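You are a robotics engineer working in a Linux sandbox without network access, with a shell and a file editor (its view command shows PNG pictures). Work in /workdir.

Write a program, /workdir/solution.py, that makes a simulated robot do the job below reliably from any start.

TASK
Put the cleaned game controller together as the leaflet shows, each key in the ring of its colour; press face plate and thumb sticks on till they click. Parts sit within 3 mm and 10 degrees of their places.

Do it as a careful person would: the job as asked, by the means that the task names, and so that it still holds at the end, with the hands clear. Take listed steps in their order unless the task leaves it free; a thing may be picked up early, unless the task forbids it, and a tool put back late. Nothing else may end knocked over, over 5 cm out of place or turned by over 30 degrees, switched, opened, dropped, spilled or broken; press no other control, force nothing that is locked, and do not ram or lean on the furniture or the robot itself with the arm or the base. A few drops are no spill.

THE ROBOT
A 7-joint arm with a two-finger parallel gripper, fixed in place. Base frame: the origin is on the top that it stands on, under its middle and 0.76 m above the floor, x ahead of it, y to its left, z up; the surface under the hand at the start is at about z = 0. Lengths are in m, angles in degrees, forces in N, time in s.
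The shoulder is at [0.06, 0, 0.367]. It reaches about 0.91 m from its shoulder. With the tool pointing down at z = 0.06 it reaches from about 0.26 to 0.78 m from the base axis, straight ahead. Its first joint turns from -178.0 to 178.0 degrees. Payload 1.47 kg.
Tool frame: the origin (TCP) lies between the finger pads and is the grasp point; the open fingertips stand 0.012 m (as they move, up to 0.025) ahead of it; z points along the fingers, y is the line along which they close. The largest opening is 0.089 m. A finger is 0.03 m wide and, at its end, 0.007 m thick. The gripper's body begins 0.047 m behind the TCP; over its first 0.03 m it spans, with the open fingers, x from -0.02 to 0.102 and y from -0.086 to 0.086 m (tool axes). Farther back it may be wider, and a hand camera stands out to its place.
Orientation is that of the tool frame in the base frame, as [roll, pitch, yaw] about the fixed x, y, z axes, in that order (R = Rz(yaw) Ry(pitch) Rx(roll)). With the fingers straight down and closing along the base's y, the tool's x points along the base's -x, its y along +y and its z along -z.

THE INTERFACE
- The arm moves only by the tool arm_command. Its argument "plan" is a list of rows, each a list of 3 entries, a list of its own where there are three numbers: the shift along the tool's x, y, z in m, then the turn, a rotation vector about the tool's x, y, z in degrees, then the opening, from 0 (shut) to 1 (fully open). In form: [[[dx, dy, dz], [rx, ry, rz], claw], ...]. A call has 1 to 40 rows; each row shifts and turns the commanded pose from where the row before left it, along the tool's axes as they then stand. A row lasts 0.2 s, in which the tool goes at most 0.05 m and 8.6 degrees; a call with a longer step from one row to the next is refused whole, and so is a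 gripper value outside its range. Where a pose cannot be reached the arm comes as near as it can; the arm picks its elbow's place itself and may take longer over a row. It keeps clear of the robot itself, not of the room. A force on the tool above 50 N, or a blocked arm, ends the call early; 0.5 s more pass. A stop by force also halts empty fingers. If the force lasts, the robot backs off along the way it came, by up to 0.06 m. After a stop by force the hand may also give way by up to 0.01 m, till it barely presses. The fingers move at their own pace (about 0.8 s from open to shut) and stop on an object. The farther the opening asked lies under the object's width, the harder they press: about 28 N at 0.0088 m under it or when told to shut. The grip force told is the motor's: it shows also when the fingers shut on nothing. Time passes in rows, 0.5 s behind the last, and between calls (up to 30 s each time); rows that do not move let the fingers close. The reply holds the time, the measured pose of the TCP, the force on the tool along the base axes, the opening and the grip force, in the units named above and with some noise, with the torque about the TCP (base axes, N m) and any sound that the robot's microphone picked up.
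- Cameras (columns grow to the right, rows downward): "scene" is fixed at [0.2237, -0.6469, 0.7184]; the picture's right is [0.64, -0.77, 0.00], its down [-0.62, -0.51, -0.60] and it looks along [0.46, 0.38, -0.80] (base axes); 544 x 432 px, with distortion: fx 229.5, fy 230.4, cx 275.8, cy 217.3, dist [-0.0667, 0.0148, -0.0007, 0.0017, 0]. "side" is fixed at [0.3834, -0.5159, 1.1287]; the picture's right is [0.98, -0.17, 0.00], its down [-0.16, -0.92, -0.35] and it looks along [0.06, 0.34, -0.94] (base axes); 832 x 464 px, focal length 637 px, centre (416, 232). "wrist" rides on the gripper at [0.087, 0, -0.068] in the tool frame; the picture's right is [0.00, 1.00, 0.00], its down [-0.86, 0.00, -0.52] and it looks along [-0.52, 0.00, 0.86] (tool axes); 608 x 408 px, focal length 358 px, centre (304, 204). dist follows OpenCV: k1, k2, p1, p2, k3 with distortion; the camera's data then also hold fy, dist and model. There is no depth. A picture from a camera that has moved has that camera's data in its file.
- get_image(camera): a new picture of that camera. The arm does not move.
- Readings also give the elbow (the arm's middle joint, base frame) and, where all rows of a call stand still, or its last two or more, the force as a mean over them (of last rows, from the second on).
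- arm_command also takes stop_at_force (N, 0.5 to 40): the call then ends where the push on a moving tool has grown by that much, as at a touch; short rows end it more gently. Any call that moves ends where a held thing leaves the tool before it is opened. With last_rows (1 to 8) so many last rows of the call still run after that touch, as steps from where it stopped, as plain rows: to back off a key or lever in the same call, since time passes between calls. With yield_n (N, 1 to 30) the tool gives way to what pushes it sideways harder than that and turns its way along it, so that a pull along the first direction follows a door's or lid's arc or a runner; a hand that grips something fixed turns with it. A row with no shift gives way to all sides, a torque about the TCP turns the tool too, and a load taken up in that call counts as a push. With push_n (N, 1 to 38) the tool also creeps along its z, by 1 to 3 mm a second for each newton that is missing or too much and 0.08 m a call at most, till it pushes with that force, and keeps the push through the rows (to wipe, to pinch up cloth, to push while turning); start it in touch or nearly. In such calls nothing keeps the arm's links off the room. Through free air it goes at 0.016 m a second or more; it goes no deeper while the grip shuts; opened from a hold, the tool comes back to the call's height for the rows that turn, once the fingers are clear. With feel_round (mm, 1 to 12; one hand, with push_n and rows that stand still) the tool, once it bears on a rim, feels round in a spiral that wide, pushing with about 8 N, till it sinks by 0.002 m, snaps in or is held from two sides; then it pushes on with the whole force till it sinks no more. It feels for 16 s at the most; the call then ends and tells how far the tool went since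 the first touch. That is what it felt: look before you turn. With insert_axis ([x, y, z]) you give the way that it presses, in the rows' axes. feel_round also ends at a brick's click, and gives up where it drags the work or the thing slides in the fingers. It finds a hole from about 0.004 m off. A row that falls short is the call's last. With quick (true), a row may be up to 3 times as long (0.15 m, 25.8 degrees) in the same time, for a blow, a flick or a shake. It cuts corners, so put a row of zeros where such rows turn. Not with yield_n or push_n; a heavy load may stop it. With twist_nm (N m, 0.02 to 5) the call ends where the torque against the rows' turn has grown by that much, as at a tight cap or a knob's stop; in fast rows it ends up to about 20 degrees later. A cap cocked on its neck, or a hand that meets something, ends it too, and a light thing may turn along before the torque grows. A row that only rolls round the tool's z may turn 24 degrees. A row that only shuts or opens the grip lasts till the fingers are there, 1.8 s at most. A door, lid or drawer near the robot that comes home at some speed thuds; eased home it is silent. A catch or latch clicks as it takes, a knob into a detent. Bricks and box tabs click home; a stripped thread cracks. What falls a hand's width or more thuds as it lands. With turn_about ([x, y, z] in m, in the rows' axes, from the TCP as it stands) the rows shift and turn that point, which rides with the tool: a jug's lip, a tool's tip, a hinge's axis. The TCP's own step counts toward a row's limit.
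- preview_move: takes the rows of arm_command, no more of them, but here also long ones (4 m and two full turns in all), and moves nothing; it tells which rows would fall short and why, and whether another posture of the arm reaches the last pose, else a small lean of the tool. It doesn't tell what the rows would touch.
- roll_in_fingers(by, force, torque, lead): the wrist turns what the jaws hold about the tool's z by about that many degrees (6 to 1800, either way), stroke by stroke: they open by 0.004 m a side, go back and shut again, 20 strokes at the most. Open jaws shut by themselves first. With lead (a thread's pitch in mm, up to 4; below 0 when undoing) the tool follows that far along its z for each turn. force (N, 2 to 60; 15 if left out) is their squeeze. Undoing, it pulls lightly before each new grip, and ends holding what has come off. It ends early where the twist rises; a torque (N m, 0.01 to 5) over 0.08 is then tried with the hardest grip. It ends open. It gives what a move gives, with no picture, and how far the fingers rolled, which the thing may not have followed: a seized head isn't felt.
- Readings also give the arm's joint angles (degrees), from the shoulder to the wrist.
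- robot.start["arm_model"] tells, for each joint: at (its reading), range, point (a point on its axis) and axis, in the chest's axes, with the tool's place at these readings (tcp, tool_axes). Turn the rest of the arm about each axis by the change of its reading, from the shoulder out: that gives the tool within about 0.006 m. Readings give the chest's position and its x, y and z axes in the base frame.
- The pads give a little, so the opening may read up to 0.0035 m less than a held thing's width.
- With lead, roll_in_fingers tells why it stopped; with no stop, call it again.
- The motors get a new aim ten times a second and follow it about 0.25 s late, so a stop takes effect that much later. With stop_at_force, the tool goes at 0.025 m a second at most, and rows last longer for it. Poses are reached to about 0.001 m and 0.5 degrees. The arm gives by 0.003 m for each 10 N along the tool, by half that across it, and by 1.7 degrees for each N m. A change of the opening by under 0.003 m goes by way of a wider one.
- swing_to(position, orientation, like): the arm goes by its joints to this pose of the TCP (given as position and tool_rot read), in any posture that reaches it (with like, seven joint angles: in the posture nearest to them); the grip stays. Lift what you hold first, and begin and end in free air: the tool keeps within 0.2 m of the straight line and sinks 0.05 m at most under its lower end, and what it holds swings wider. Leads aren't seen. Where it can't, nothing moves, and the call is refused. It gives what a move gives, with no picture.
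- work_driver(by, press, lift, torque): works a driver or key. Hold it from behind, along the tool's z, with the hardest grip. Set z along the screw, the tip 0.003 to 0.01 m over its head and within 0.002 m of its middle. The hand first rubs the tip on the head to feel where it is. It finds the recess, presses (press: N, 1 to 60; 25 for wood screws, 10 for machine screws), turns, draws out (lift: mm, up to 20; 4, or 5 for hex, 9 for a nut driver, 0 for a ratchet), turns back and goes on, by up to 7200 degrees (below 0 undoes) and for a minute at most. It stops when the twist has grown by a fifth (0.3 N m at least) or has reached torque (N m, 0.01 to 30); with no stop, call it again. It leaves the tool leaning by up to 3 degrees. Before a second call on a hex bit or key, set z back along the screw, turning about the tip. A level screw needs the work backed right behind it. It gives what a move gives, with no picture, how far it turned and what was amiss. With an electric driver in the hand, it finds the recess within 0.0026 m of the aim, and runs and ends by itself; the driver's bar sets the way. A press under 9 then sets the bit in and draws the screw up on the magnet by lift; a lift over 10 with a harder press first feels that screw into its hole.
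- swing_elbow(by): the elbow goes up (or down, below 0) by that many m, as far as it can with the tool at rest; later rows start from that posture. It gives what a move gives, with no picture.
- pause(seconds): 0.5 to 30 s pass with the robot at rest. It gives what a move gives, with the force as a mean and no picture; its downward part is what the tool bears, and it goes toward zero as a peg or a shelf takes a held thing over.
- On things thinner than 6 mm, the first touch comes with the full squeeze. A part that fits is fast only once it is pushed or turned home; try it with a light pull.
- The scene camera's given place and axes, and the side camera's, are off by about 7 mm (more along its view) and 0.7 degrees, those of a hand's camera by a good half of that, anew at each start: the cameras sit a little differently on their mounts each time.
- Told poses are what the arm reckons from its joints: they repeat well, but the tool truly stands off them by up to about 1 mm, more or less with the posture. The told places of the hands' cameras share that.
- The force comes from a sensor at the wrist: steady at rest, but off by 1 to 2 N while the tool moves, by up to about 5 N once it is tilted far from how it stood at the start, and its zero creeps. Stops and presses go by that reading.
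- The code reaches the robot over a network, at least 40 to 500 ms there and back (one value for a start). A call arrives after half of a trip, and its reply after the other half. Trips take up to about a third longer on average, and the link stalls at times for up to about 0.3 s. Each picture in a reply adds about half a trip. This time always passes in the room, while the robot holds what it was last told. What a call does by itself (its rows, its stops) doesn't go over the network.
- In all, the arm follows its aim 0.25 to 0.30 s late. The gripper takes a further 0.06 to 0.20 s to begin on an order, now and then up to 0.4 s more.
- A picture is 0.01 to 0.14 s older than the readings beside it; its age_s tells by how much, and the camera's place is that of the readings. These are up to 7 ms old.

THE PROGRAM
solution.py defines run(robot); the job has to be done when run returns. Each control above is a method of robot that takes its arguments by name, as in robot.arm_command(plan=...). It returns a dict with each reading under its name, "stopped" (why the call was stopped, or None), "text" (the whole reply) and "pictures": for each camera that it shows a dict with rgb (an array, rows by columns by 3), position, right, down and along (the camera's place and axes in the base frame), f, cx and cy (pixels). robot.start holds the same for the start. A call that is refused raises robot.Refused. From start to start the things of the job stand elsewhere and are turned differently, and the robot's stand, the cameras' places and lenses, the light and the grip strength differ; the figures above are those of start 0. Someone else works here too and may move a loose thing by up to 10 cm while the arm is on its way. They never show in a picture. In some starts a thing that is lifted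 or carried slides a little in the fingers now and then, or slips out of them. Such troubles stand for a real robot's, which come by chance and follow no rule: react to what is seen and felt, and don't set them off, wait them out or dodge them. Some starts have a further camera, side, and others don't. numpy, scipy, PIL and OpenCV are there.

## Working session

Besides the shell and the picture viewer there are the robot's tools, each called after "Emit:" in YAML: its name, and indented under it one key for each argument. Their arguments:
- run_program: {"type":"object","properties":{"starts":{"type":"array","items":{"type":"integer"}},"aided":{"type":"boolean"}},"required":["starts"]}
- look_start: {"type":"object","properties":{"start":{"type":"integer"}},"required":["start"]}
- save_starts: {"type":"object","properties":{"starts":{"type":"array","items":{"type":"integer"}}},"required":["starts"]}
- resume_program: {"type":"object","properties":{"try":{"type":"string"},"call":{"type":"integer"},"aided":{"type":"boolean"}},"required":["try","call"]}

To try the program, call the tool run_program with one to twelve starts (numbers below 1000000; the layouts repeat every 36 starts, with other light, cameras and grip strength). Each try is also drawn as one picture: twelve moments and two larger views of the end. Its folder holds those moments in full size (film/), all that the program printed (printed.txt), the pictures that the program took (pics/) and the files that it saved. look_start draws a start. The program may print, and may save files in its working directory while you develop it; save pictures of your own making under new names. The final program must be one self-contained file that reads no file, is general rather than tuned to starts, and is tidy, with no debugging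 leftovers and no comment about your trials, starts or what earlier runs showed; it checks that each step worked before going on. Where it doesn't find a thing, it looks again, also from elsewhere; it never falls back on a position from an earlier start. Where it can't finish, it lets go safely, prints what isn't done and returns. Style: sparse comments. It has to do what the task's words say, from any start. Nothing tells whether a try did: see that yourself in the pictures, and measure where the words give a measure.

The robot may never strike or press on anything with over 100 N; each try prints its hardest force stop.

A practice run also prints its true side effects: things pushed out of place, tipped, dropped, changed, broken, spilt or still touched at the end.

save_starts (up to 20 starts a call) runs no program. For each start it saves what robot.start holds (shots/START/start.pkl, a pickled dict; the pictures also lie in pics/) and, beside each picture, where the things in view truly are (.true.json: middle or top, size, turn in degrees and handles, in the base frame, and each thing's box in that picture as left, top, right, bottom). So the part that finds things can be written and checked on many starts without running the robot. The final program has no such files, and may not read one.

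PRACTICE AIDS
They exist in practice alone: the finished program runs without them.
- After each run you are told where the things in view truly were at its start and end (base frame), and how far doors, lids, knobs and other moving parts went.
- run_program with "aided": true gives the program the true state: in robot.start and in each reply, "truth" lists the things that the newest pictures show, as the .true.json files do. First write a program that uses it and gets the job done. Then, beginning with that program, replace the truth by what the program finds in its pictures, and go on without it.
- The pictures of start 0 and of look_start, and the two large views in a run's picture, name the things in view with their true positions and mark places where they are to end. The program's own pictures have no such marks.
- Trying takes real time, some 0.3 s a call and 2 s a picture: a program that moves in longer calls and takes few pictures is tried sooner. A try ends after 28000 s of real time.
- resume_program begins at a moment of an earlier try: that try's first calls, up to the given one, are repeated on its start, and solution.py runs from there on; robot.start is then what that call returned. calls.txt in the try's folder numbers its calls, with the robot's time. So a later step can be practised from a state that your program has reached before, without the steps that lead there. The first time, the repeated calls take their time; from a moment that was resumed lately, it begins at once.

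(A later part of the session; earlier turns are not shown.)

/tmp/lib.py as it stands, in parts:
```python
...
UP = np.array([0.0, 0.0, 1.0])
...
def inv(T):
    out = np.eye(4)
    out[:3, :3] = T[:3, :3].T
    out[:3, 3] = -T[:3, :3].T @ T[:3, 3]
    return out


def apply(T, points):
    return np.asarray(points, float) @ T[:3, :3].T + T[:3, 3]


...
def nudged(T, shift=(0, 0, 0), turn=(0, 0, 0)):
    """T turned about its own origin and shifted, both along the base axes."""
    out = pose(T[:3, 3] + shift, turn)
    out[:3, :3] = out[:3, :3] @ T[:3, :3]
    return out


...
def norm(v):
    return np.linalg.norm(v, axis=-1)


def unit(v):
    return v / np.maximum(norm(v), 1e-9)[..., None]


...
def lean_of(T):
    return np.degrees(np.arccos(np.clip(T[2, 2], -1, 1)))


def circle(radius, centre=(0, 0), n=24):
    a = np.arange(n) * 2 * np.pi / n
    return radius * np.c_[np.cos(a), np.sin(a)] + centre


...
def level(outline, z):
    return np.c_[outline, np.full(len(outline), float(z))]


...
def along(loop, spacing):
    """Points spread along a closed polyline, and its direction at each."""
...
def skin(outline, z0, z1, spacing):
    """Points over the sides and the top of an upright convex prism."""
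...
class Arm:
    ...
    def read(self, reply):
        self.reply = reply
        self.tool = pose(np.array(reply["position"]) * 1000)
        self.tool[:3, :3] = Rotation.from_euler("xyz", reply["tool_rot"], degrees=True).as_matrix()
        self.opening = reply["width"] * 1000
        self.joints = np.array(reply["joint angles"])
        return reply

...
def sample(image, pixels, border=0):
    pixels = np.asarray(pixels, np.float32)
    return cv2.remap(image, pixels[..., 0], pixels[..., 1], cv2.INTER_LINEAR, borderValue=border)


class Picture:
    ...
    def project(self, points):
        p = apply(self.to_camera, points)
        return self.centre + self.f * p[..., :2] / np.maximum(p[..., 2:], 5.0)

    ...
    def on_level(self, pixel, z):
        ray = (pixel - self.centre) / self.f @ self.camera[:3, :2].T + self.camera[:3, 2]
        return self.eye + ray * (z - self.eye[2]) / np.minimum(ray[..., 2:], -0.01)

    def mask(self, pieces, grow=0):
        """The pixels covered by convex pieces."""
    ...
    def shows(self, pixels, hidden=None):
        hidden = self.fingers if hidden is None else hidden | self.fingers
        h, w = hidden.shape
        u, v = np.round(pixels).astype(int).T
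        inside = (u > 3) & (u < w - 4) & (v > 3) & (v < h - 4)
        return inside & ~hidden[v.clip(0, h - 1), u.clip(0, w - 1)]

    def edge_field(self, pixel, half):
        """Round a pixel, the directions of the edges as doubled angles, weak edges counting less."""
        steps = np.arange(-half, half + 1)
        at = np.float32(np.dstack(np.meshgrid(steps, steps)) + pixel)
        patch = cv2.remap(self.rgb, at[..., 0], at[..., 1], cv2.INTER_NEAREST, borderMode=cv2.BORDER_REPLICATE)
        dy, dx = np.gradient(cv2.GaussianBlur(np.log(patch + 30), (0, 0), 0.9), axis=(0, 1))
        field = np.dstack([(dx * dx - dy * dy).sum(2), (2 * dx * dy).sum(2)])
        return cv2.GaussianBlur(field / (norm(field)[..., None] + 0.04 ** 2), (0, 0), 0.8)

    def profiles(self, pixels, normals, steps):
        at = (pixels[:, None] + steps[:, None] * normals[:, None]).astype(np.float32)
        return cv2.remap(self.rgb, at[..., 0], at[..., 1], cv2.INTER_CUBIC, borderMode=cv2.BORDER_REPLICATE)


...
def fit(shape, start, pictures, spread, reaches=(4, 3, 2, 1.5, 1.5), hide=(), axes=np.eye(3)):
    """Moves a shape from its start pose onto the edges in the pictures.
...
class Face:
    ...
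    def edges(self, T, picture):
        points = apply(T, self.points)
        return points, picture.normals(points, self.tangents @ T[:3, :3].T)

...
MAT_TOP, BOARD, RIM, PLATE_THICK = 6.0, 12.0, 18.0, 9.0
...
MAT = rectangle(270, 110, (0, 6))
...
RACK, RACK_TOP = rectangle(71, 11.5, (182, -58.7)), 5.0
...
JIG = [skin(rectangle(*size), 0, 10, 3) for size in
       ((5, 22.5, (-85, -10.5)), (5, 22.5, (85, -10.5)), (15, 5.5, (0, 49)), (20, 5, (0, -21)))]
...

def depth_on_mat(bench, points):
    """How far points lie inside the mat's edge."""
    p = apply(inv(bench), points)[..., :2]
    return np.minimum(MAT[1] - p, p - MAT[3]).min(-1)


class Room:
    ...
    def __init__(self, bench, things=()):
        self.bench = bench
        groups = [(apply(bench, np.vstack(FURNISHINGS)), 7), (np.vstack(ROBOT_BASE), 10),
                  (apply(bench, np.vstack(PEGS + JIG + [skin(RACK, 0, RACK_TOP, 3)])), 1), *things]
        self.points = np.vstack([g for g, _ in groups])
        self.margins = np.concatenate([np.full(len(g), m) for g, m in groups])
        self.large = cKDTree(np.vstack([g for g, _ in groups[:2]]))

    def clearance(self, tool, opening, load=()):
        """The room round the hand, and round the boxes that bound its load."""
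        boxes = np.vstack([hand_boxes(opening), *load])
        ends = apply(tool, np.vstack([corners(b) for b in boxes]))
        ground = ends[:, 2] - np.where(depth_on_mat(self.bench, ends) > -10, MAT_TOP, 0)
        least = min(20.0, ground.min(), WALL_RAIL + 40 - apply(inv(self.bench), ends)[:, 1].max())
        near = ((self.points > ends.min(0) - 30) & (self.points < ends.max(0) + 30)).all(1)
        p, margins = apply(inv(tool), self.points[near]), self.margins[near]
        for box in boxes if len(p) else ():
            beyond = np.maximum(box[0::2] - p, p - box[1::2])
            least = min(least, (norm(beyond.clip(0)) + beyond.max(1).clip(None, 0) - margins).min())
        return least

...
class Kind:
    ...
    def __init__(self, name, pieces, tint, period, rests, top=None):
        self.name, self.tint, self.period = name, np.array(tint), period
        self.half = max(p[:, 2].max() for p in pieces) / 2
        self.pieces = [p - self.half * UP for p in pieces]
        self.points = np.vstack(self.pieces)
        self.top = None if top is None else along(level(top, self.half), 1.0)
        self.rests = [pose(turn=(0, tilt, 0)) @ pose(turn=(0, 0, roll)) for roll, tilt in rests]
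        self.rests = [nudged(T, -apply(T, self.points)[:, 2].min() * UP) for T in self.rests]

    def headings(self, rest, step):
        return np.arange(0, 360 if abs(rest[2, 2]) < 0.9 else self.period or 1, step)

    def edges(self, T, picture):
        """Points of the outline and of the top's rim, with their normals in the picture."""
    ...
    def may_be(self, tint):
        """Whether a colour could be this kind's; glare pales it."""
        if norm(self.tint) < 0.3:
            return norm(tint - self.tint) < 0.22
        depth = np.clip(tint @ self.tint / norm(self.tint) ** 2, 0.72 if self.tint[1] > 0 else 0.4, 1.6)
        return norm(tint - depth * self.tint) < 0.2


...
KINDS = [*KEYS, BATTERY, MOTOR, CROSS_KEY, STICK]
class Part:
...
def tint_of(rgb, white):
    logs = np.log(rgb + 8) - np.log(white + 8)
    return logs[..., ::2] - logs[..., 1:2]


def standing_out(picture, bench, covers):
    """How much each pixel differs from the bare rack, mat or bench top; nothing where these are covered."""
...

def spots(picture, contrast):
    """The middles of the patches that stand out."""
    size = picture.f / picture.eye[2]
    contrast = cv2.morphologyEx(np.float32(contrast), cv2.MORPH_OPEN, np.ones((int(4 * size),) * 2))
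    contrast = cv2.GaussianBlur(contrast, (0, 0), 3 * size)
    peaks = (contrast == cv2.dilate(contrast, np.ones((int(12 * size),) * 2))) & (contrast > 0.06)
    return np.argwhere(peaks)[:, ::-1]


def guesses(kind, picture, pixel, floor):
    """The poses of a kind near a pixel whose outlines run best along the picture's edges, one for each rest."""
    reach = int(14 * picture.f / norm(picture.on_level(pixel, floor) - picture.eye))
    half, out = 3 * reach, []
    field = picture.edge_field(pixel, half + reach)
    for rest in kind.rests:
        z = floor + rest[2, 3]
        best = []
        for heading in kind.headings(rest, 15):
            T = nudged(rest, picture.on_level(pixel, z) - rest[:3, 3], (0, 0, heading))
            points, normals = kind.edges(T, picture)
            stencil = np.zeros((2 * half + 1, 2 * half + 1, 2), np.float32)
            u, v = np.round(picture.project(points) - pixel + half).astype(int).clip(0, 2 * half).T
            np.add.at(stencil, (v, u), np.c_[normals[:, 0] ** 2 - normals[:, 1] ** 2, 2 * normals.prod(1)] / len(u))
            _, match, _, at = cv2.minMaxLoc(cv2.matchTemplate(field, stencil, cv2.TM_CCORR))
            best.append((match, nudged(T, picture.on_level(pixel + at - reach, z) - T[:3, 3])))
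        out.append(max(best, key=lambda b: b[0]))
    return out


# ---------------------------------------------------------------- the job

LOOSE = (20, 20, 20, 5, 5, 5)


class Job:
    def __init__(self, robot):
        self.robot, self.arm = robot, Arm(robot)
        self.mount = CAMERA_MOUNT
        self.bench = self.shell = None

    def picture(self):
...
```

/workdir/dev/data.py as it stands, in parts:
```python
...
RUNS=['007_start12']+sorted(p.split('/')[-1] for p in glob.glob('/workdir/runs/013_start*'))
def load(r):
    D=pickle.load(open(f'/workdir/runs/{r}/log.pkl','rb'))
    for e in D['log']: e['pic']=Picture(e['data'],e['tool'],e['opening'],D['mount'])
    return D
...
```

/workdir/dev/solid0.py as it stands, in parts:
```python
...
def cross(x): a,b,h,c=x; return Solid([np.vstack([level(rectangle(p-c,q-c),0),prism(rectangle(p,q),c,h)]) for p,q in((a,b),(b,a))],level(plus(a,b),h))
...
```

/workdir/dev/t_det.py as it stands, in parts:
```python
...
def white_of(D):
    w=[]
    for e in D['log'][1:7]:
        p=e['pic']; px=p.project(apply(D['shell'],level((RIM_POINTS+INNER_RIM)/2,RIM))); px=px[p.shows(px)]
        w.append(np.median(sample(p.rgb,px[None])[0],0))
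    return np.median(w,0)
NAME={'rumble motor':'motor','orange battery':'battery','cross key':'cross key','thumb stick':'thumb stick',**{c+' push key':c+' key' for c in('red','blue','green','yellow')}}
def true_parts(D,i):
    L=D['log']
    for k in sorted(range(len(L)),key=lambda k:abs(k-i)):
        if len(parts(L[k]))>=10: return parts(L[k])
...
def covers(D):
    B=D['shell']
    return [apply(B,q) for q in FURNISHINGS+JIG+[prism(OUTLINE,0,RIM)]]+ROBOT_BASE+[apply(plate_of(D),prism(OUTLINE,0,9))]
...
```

View /tmp/m.png

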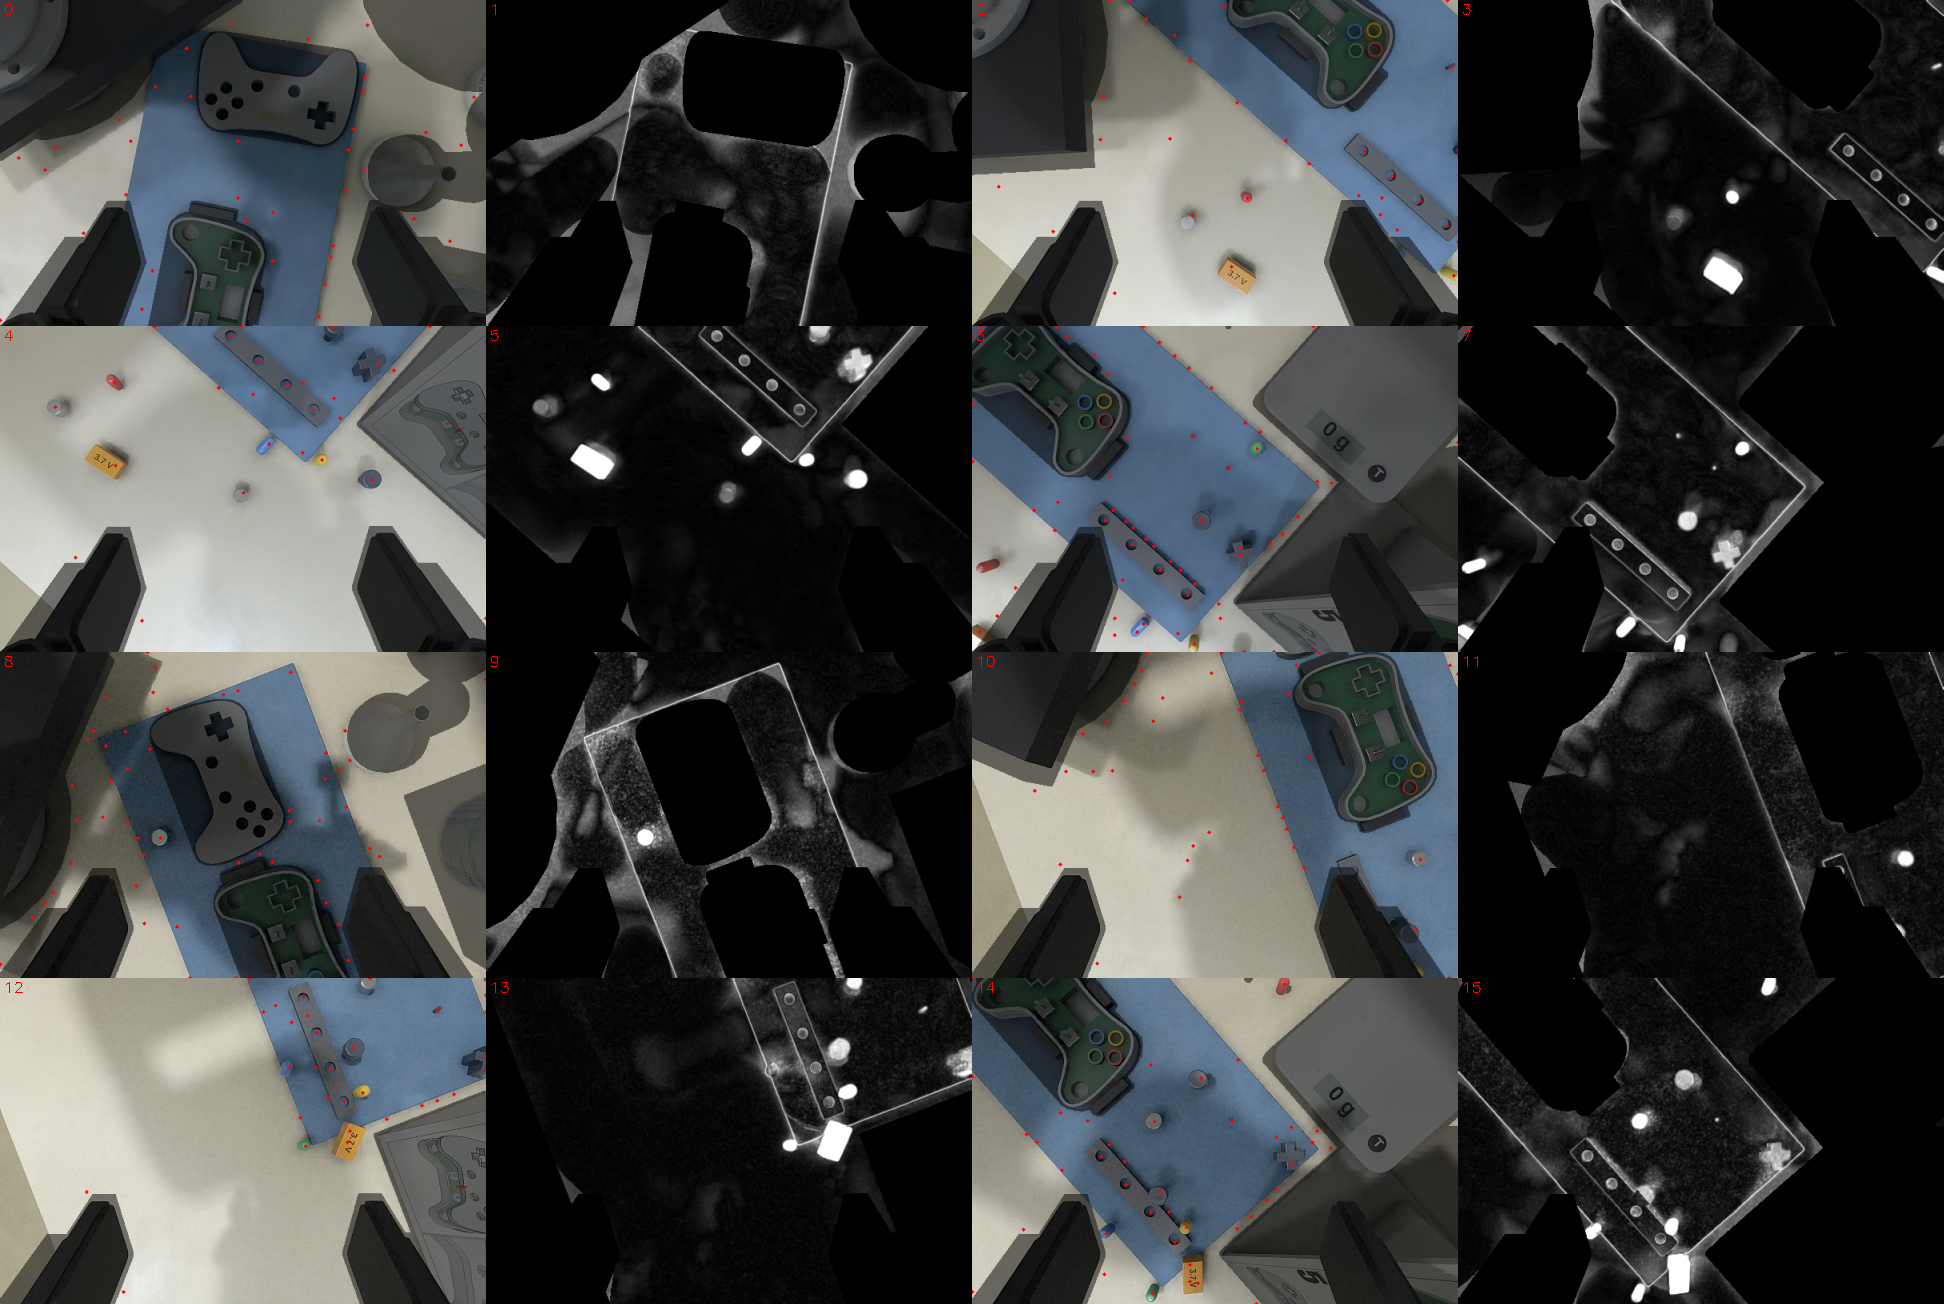

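```bash
cd /workdir; python - <<'E'
p='/workdir/src/b_vision.py'; s=open(p).read()
a=s.index('    def edge_field'); b=s.index('    def profiles')
s=s[:a]+'''    @functools.cached_property
    def field(self):
        """The directions of the edges as doubled angles, weak edges counting less."""
        dy, dx = np.gradient(cv2.GaussianBlur(np.log(self.rgb + 30), (0, 0), 0.9), axis=(0, 1))
        field = np.dstack([(dx * dx - dy * dy).sum(2), (2 * dx * dy).sum(2)])
        return cv2.GaussianBlur(field / (norm(field)[..., None] + 0.04 ** 2), (0, 0), 0.7)

'''+s[b:]
open(p,'w').write(s)
p='/workdir/src/c_things.py'; s=open(p).read()
s=s.replace('''def depth_on_mat(bench, points):
    """How far points lie inside the mat's edge."""
    p = apply(inv(bench), points)[..., :2]
    return np.minimum(MAT[1] - p, p - MAT[3]).min(-1)
''','''def ground_at(bench, points):
    """The height of the bench top, the mat or the rack under each point."""
    p = apply(inv(bench), points)[..., :2]
    on_mat, on_rack = (((p > box[3]) & (p < box[1])).all(-1) for box in (MAT, RACK))
    return bench[2, 3] + MAT_TOP * (on_mat - 1) + RACK_TOP * on_rack
''')
s=s.replace("ground = ends[:, 2] - np.where(depth_on_mat(self.bench, ends) > -10, MAT_TOP, 0)","ground = ends[:, 2] - ground_at(self.bench, ends)")
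s=s.replace("PEGS + JIG + [skin(RACK, 0, RACK_TOP, 3)]","PEGS + JIG + [skin(RACK, 0, RACK_TOP, 3), level(along(MAT, 3)[0], 0)]")
open(p,'w').write(s)
p='/workdir/src/d_parts.py'; s=open(p).read()
a=s.index('def spots')
s=s[:a]+'''def spots(picture, contrast):
    """The middles of the patches that stand out and have edges on several sides."""
    size = picture.f / picture.eye[2]
    contrast = cv2.morphologyEx(np.float32(contrast), cv2.MORPH_OPEN, np.ones((int(4 * size),) * 2))
    contrast = cv2.GaussianBlur(contrast, (0, 0), 3 * size)
    edged = cv2.GaussianBlur(norm(picture.field), (0, 0), 7 * size) - norm(cv2.GaussianBlur(picture.field, (0, 0), 7 * size))
    peaks = (contrast == cv2.dilate(contrast, np.ones((int(12 * size),) * 2))) & (contrast > 0.06) & (edged > 0.05)
    return np.argwhere(peaks)[:, ::-1]


def doubled(normals):
    return np.c_[normals[:, 0] ** 2 - normals[:, 1] ** 2, 2 * normals.prod(1)]


def guesses(kind, picture, pixel, floor):
    """The poses of a kind near a pixel whose outlines run best along the picture's edges, one for each rest."""
    scale = picture.f / norm(picture.on_level(pixel, floor) - picture.eye)
    reach, half = int((6 + 0.6 * kind.radius) * scale), int(1.5 * kind.radius * scale)
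    steps = np.arange(-half - reach, half + reach + 1)
    field = sample(picture.field, np.dstack(np.meshgrid(steps, steps)) + pixel)
    for rest in kind.rests:
        z, best = floor + rest[2, 3], []
        for heading in kind.headings(rest, 15):
            T = nudged(rest, picture.on_level(pixel, z) - rest[:3, 3], (0, 0, heading))
            points, normals = kind.edges(T, picture)
            stencil = np.zeros((2 * half + 1, 2 * half + 1, 2), np.float32)
            u, v = np.round(picture.project(points) - pixel + half).astype(int).clip(0, 2 * half).T
            np.add.at(stencil, (v, u), doubled(normals) / len(u))
            _, match, _, at = cv2.minMaxLoc(cv2.matchTemplate(field, stencil, cv2.TM_CCORR))
            best.append((match, kind, rest, nudged(T, picture.on_level(pixel + at - reach, z) - T[:3, 3])))
        yield max(best, key=lambda b: b[0])


def likeness(kind, T, pictures, white, hide=()):
    """How well the pictures bear out the part's outline, 0 if its colour is wrong."""
    support, colours = [], []
    face = apply(T, np.vstack([0.7 * kind.points * (1, 1, 0.3) + 0.7 * kind.half * UP]))
    for picture in pictures:
        points, normals = kind.edges(T, picture)
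        pixels, hidden = picture.project(points), picture.mask(hide, 1)
        seen = picture.shows(pixels, hidden)
        if seen.mean() > 0.4:
            support += list((sample(picture.field, pixels[None, seen])[0] * doubled(normals[seen])).sum(1))
            colours += list(picture.rgb[picture.mask([face]) & ~hidden & ~picture.fingers])
    if not colours or not kind.may_be(np.median(tint_of(np.array(colours), white), 0)):
        return 0.0
    return float(np.mean(support))


def footings(bench, rest, T, eye):
    """The ways a part seen from the eye at T may stand: on each level near it, or leaning from one to the other."""
    ring = level(circle(15, n=12), 0)
    levels = ground_at(bench, T[:3, 3] + ring)

    def at(floor):
        return nudged(T, (T[:3, 3] - eye) * (floor + rest[2, 3] - T[2, 3]) / (T[2, 3] - eye[2]))

    for floor in np.unique(levels):
        yield at(floor), (3, 3, 0.4, 0.2, 0.2, 10)
    if np.ptp(levels):
        uphill = unit((levels - levels.mean()) @ ring)
        yield nudged(at(levels.min() + 3), turn=16 * np.cross(uphill, UP)), (3, 3, 2, 6, 6, 10)


def recognise(pictures, bench, white, covers, wanted=lambda point: True):
    """The parts that the pictures show, the surest first."""
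    found, tried = [], []
    for picture in pictures:
        smooth = cv2.blur(picture.rgb, (5, 5))
        for pixel in spots(picture, standing_out(picture, bench, covers)):
            point, tint = picture.on_level(pixel, 14), tint_of(smooth[pixel[1], pixel[0]], white)
            options = [guess for kind in KINDS if wanted(point) and kind.may_be(tint)
                       for guess in guesses(kind, picture, pixel, ground_at(bench, point))]
            for match, kind, rest, T in sorted(options, key=lambda o: -o[0])[:4]:
                if match < 0.35 or any(r is rest and norm(c - T[:3, 3]) < 2 for r, c in tried):
                    continue
                tried.append((rest, T[:3, 3]))
                for start, spread in footings(bench, rest, T, picture.eye):
                    T, share = fit(kind, start, pictures, spread)
                    found.append(Part(kind, T, likeness(kind, T, pictures, white)))
                    found[-1].sh = share
    parts = []
    for part in sorted(found, key=lambda p: -p.share):
        if part.share > 0.3 and all(norm(part.centre - p.centre) > 0.7 * (part.kind.radius + p.kind.radius) - 3 for p in parts):
            parts.append(part)
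    return parts
'''
s=s.replace("        self.points = np.vstack(self.pieces)\n","        self.points = np.vstack(self.pieces)\n        self.radius = norm(self.points).max()\n")
open(p,'w').write(s)
E
cat src/[a-z]_*.py > /tmp/lib.py
cat > dev/t_rec.py <<'E'
from t_det import *
import multiprocessing as mp
cv2.setNumThreads(1)
def one(r):
    D=load(r); white=white_of(D); C=covers(D); t0=time.time()
    P=recognise([e['pic'] for e in D['log'][7:11]],D['shell'],white,C); T=true_parts(D,10); out=[f'{r} {time.time()-t0:.0f}s']; hit=set()
    for p in P:
        d=[norm(p.centre-np.array(t['centre'])*1000) for t in T]; k=int(np.argmin(d)); t=T[k]
        ok=d[k]<4 and NAME[t['name']]==p.kind.name and abs(lean_of(p.pose)-t['tilt'])<8
        if ok: hit.add(k)
        out.append(f"{p.kind.name[:5]}:{p.share:.2f}/{p.sh:.2f}"+('' if ok else f"!({NAME[t['name']][:5]},{d[k]:.0f},lean{lean_of(p.pose):.0f}/{t['tilt']})" if d[k]<15 else '!!'+str(apply(inv(D['shell']),p.centre)[:2].round().astype(int).tolist())))
    out.append('\n   MISSED '+str([(t['name'],apply(inv(D['shell']),np.array(t['centre'])*1000).round().tolist()) for k,t in enumerate(T) if k not in hit]))
    return ' '.join(out)
if __name__=='__main__':
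    for o in mp.Pool(2).imap(one,sys.argv[1:] or RUNS): print(o,flush=True)
E
cd dev; time OMP_NUM_THREADS=1 OPENBLAS_NUM_THREADS=1 python t_rec.py
```

```text
007_start12 12s thumb:0.92/0.99 yello:0.89/0.89 red k:0.88/0.94 blue :0.85/0.95 green:0.83/0.96 batte:0.80/0.71 thumb:0.70/0.95 thumb:0.62/0.55!(motor,7,lean0/0) cross:0.52/0.76 blue :0.50/0.70!![126, -57] blue :0.44/0.51!![-62, 51] blue :0.43/0.58!![201, -57] motor:0.43/0.71 blue :0.42/0.51!![243, -62] motor:0.41/0.52!![317, -62] blue :0.40/0.63!![164, -57] cross:0.40/0.56!![87, -97] motor:0.34/0.51!![276, 21] blue :0.33/0.38!![25, 50] blue :0.32/0.44!![264, -58] blue :0.32/0.42!![260, -99] 
   MISSED [('rumble motor', [242.0, -176.0, 1.0])]
013_start0 12s batte:0.89/0.87 red k:0.85/0.85 yello:0.84/0.96 green:0.83/0.98 blue :0.71/0.81 thumb:0.71/0.96 motor:0.67/0.70 thumb:0.66/0.77 cross:0.58/0.86 blue :0.52/0.59!![-85, 16] motor:0.51/0.75 batte:0.51/0.61!![152, 219] blue :0.50/0.64!![202, -61] batte:0.47/0.48!![-91, -243] blue :0.46/0.57!![263, 103] blue :0.43/0.62!![121, -60] blue :0.43/0.62!![-97, -8] blue :0.40/0.71!![-262, 104] batte:0.38/0.47!![-102, -205] motor:0.38/0.50!![-168, 124] blue :0.37/0.59!![-111, 108] motor:0.36/0.64!![277, 82] cross:0.36/0.48!![220, -55] thumb:0.33/0.40!![245, -59] batte:0.32/0.51!![-38, 122] 
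   MISSED []
013_start10 11s yello:0.89/0.79!(yello,5,lean0/0) batte:0.86/0.57 red k:0.84/0.74 thumb:0.83/1.00 green:0.77/0.61 thumb:0.76/0.84 motor:0.68/0.65 motor:0.66/0.65 batte:0.57/0.59!![-262, -239] cross:0.52/0.86 blue :0.48/0.72!![238, -57] batte:0.45/0.36!![-113, 145] blue :0.44/0.40!![-208, 67] blue :0.43/0.47!![23, 54] blue :0.43/0.49!![120, -62] batte:0.41/0.52!![30, 122] blue :0.41/0.52!(blue ,4,lean90/0) blue :0.39/0.54!![200, -56] blue :0.39/0.62!![-26, 52] blue :0.38/0.52!![-262, 103] batte:0.37/0.41!![124, 138] motor:0.36/0.48!![167, 125] blue :0.36/0.52!![163, -57] blue :0.35/0.38!![264, -93] motor:0.33/0.40!![275, -85] motor:0.32/0.48!![275, -36] blue :0.32/0.51!![-79, -46] 
   MISSED [('yellow push key', [206.0, 111.0, 9.0]), ('blue push key', [202.0, 24.0, 9.0])]
013_start13 13s blue :0.89/1.00 green:0.85/0.90 red k:0.84/0.80 batte:0.78/0.68 motor:0.65/0.53 motor:0.64/0.52 thumb:0.64/0.93!(thumb,5,lean0/0) thumb:0.51/0.85 cross:0.47/0.80 blue :0.46/0.54!![121, -62] blue :0.40/0.56!![164, -57] blue :0.40/0.47!![205, -62] blue :0.40/0.34!![259, -99] blue :0.39/0.44!![-257, 110] blue :0.39/0.61!![-100, 109] blue :0.38/0.55!![-59, 53] motor:0.36/0.41!![277, -4] blue :0.35/0.46!![-260, 43] motor:0.35/0.51!![276, -82] batte:0.34/0.43!![-170, -123] yello:0.32/0.39 
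   MISSED [('thumb stick', [198.0, 109.0, 12.0])]
013_start18 12s yello:0.90/0.77 thumb:0.87/0.83 blue :0.84/0.76 batte:0.82/0.76 red k:0.73/0.73 motor:0.72/0.59 motor:0.67/0.60 green:0.65/0.89 batte:0.57/0.58!![153, 264] thumb:0.53/0.75 cross:0.50/0.39!![-90, -21] blue :0.45/0.62!![201, -57] cross:0.44/0.72 blue :0.43/0.55!![-60, 51] blue :0.43/0.44!![121, -61] blue :0.43/0.31!![85, 6] blue :0.40/0.48!![2, 106] cross:0.38/0.37!![143, -97] blue :0.37/0.43!![-259, 100] blue :0.37/0.59!![238, -57] blue :0.34/0.32!![259, -97] blue :0.33/0.53!![164, -56] green:0.32/0.52!(green,14,lean90/0) cross:0.30/0.35!![279, -36] 
   MISSED []
013_start2 10s green:0.90/0.98 red k:0.88/0.92 yello:0.84/0.81 batte:0.81/0.80 thumb:0.75/0.82 motor:0.71/0.61 blue :0.67/0.90!![127, -57] blue :0.66/0.84!(blue ,6,lean0/0) thumb:0.59/0.74!(thumb,8,lean180/0) cross:0.58/0.80 blue :0.56/0.82!![164, -57] blue :0.48/0.65!![201, -57] motor:0.46/0.57 blue :0.42/0.70!![240, -62] blue :0.42/0.55!![-221, 52] blue :0.42/0.64!![-96, -20] blue :0.42/0.68!![-257, 110] blue :0.41/0.63!![-261, -90] blue :0.40/0.59!![-96, 2] blue :0.34/0.57!![260, -99] blue :0.32/0.47!![264, -53] 
   MISSED [('blue push key', [-121.0, 104.0, 9.0]), ('thumb stick', [252.0, 68.0, 11.0])]
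013_start21 11s thumb:0.90/0.86 red k:0.89/0.88 batte:0.87/0.82 blue :0.82/0.84 green:0.78/0.94 yello:0.74/0.69 motor:0.66/0.66 motor:0.66/0.66 thumb:0.66/0.82 blue :0.53/0.72!![201, -58] blue :0.52/0.72!![239, -62] cross:0.51/0.69 blue :0.44/0.41!![-62, 51] blue :0.40/0.42!![84, 5] blue :0.39/0.43!![-255, 108] blue :0.38/0.58!![164, -57] motor:0.38/0.58!![277, 93] thumb:0.35/0.38!![119, -60] blue :0.34/0.39!![259, -99] cross:0.31/0.44!![280, -25] blue :0.31/0.34!![264, -53] blue :0.30/0.36!![263, -58] 
   MISSED []
013_start22 10s motor:0.94/0.32 yello:0.83/0.84 red k:0.81/0.86 green:0.77/0.92 batte:0.75/0.72 motor:0.73/0.60 thumb:0.72/0.51!(thumb,4,lean180/0) thumb:0.72/0.78 blue :0.56/0.78 cross:0.56/0.68 cross:0.51/0.52!![130, -65] blue :0.50/0.64!![238, -57] batte:0.44/0.36!![152, 171] blue :0.44/0.58!![201, -57] motor:0.43/0.62!![-148, 149] batte:0.42/0.31!![79, 124] blue :0.41/0.56!![163, -57] blue :0.37/0.44!![-262, 104] motor:0.37/0.54!![-275, 31] blue :0.36/0.35!![259, -99] blue :0.33/0.37!![25, 50] 
   MISSED [('thumb stick', [257.0, 37.0, 12.0])]
013_start23 12s red k:0.91/0.87 yello:0.88/0.89 blue :0.85/0.53!![-183, 46] blue :0.82/0.83 batte:0.81/0.80 green:0.77/0.74 thumb:0.74/0.99!(thumb,6,lean0/0) thumb:0.72/0.77 motor:0.71/0.68 motor:0.69/0.59 blue :0.62/0.57!![-219, 56] blue :0.60/0.82!![-159, 23] blue :0.58/0.61!![-240, 42] cross:0.57/0.59!![-257, 28] motor:0.56/0.46!![-267, 50] blue :0.48/0.61!![127, -56] batte:0.48/0.66!![152, 226] blue :0.47/0.47!![-249, 58] cross:0.46/0.64!![-162, 3] blue :0.45/0.61!![201, -56] blue :0.44/0.59!![238, -55] blue :0.43/0.60!![164, -56] motor:0.42/0.50!![229, 122] cross:0.42/0.72 cross:0.41/0.41!![280, -47] cross:0.40/0.44!![-240, 91] blue :0.39/0.51!![-258, -98] cross:0.39/0.56!![217, -96] blue :0.38/0.60!![-25, 52] 
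   MISSED [('thumb stick', [210.0, 108.0, 12.0])]
013_start28 14s yello:0.87/0.94 batte:0.83/0.93 red k:0.82/0.90 green:0.78/0.92 thumb:0.73/0.66!(thumb,6,lean180/0) blue :0.71/0.93 motor:0.68/0.63 motor:0.67/0.70 thumb:0.57/0.72 cross:0.51/0.70 blue :0.48/0.69!![164, -56] motor:0.45/0.71!![-83, -303] blue :0.43/0.57!![120, -61] blue :0.42/0.66!![243, -61] blue :0.42/0.77!![-114, 109] motor:0.42/0.63!![-65, -286] batte:0.42/0.54!![-108, -262] blue :0.42/0.58!![-156, 106] blue :0.42/0.77!![-97, -17] blue :0.42/0.76!![-97, -1] batte:0.41/0.71!![-86, -283] blue :0.39/0.54!![-85, 16] blue :0.39/0.60!![-257, 109] blue :0.37/0.57!![205, -62] blue :0.34/0.72!![127, -56] motor:0.34/0.64!![276, -36] motor:0.33/0.53!![277, 29] motor:0.32/0.46!![-60, 127] 
   MISSED [('thumb stick', [135.0, 66.0, 12.0])]
013_start29 11s red k:0.92/0.94 batte:0.87/0.65 blue :0.87/0.91 green:0.86/0.97 yello:0.84/0.83 thumb:0.76/0.82 thumb:0.71/0.79 motor:0.54/0.64!![152, 244] motor:0.53/0.51!(motor,2,lean10/0) blue :0.51/0.54!![-83, 16] cross:0.47/0.57!![183, -65] motor:0.46/0.67 blue :0.46/0.47!![-62, 51] blue :0.45/0.60!![121, -62] blue :0.43/0.65!![201, -57] blue :0.42/0.64!![163, -57] cross:0.42/0.65 blue :0.39/0.54!![238, -57] blue :0.39/0.42!![-24, 48] batte:0.38/0.38!![-216, -158] blue :0.36/0.46!![-220, 51] blue :0.34/0.54!![263, -58] 
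   MISSED [('rumble motor', [193.0, -100.0, 7.0])]
013_start35 11s thumb:0.89/0.66 batte:0.87/0.70 thumb:0.85/0.58 red k:0.84/0.72 yello:0.83/0.89 blue :0.82/0.53 green:0.72/0.82 motor:0.63/0.50!(motor,2,lean90/0) batte:0.54/0.71!![152, 223] motor:0.43/0.51 blue :0.40/0.58!![-84, 17] blue :0.40/0.61!![259, -99] cross:0.40/0.52!(cross,3,lean90/0) blue :0.39/0.65!![-95, -24] blue :0.38/0.63!![200, -57] blue :0.38/0.53!![243, -57] thumb:0.37/0.49!![119, -60] blue :0.35/0.66!![-262, 105] batte:0.35/0.40!![-209, -199] 
   MISSED [('rumble motor', [-158.0, -72.0, 7.0]), ('cross key', [225.0, 98.0, 10.0])]
013_start9 11s thumb:0.92/1.00 batte:0.84/0.53 thumb:0.82/0.70!(thumb,4,lean180/0) motor:0.79/0.56 red k:0.78/0.58 yello:0.76/0.71 green:0.69/0.67 motor:0.65/0.63 blue :0.60/0.76!(blue ,4,lean90/0) motor:0.58/0.46!![-118, 186] cross:0.56/0.47!![-93, -2] blue :0.53/0.71!![164, -55] batte:0.51/0.40!![-394, 46] cross:0.49/0.77 blue :0.47/0.57!![-97, -18] blue :0.47/0.46!![-11, 50] batte:0.47/0.59!![-114, 127] batte:0.43/0.49!![-189, 124] blue :0.41/0.45!![121, -60] batte:0.41/0.41!![153, 140] batte:0.41/0.46!![129, 175] blue :0.40/0.51!![201, -56] blue :0.39/0.52!![-227, 53] motor:0.39/0.55!![-123, 165] blue :0.37/0.46!![-256, 108] motor:0.37/0.49!![-133, 129] batte:0.36/0.44!![-258, -122] motor:0.36/0.49!![277, -15] cross:0.35/0.44!![-153, 107] motor:0.35/0.55!(motor,11,lean70/0) blue :0.35/0.47!![238, -55] cross:0.34/0.28!![280, -91] blue :0.32/0.42!![264, -92] 
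   MISSED [('blue push key', [-128.0, -81.0, 9.0]), ('thumb stick', [197.0, 97.0, 11.0])]
real	1m39.757s
user	3m3.137s
sys	0m1.092s
```

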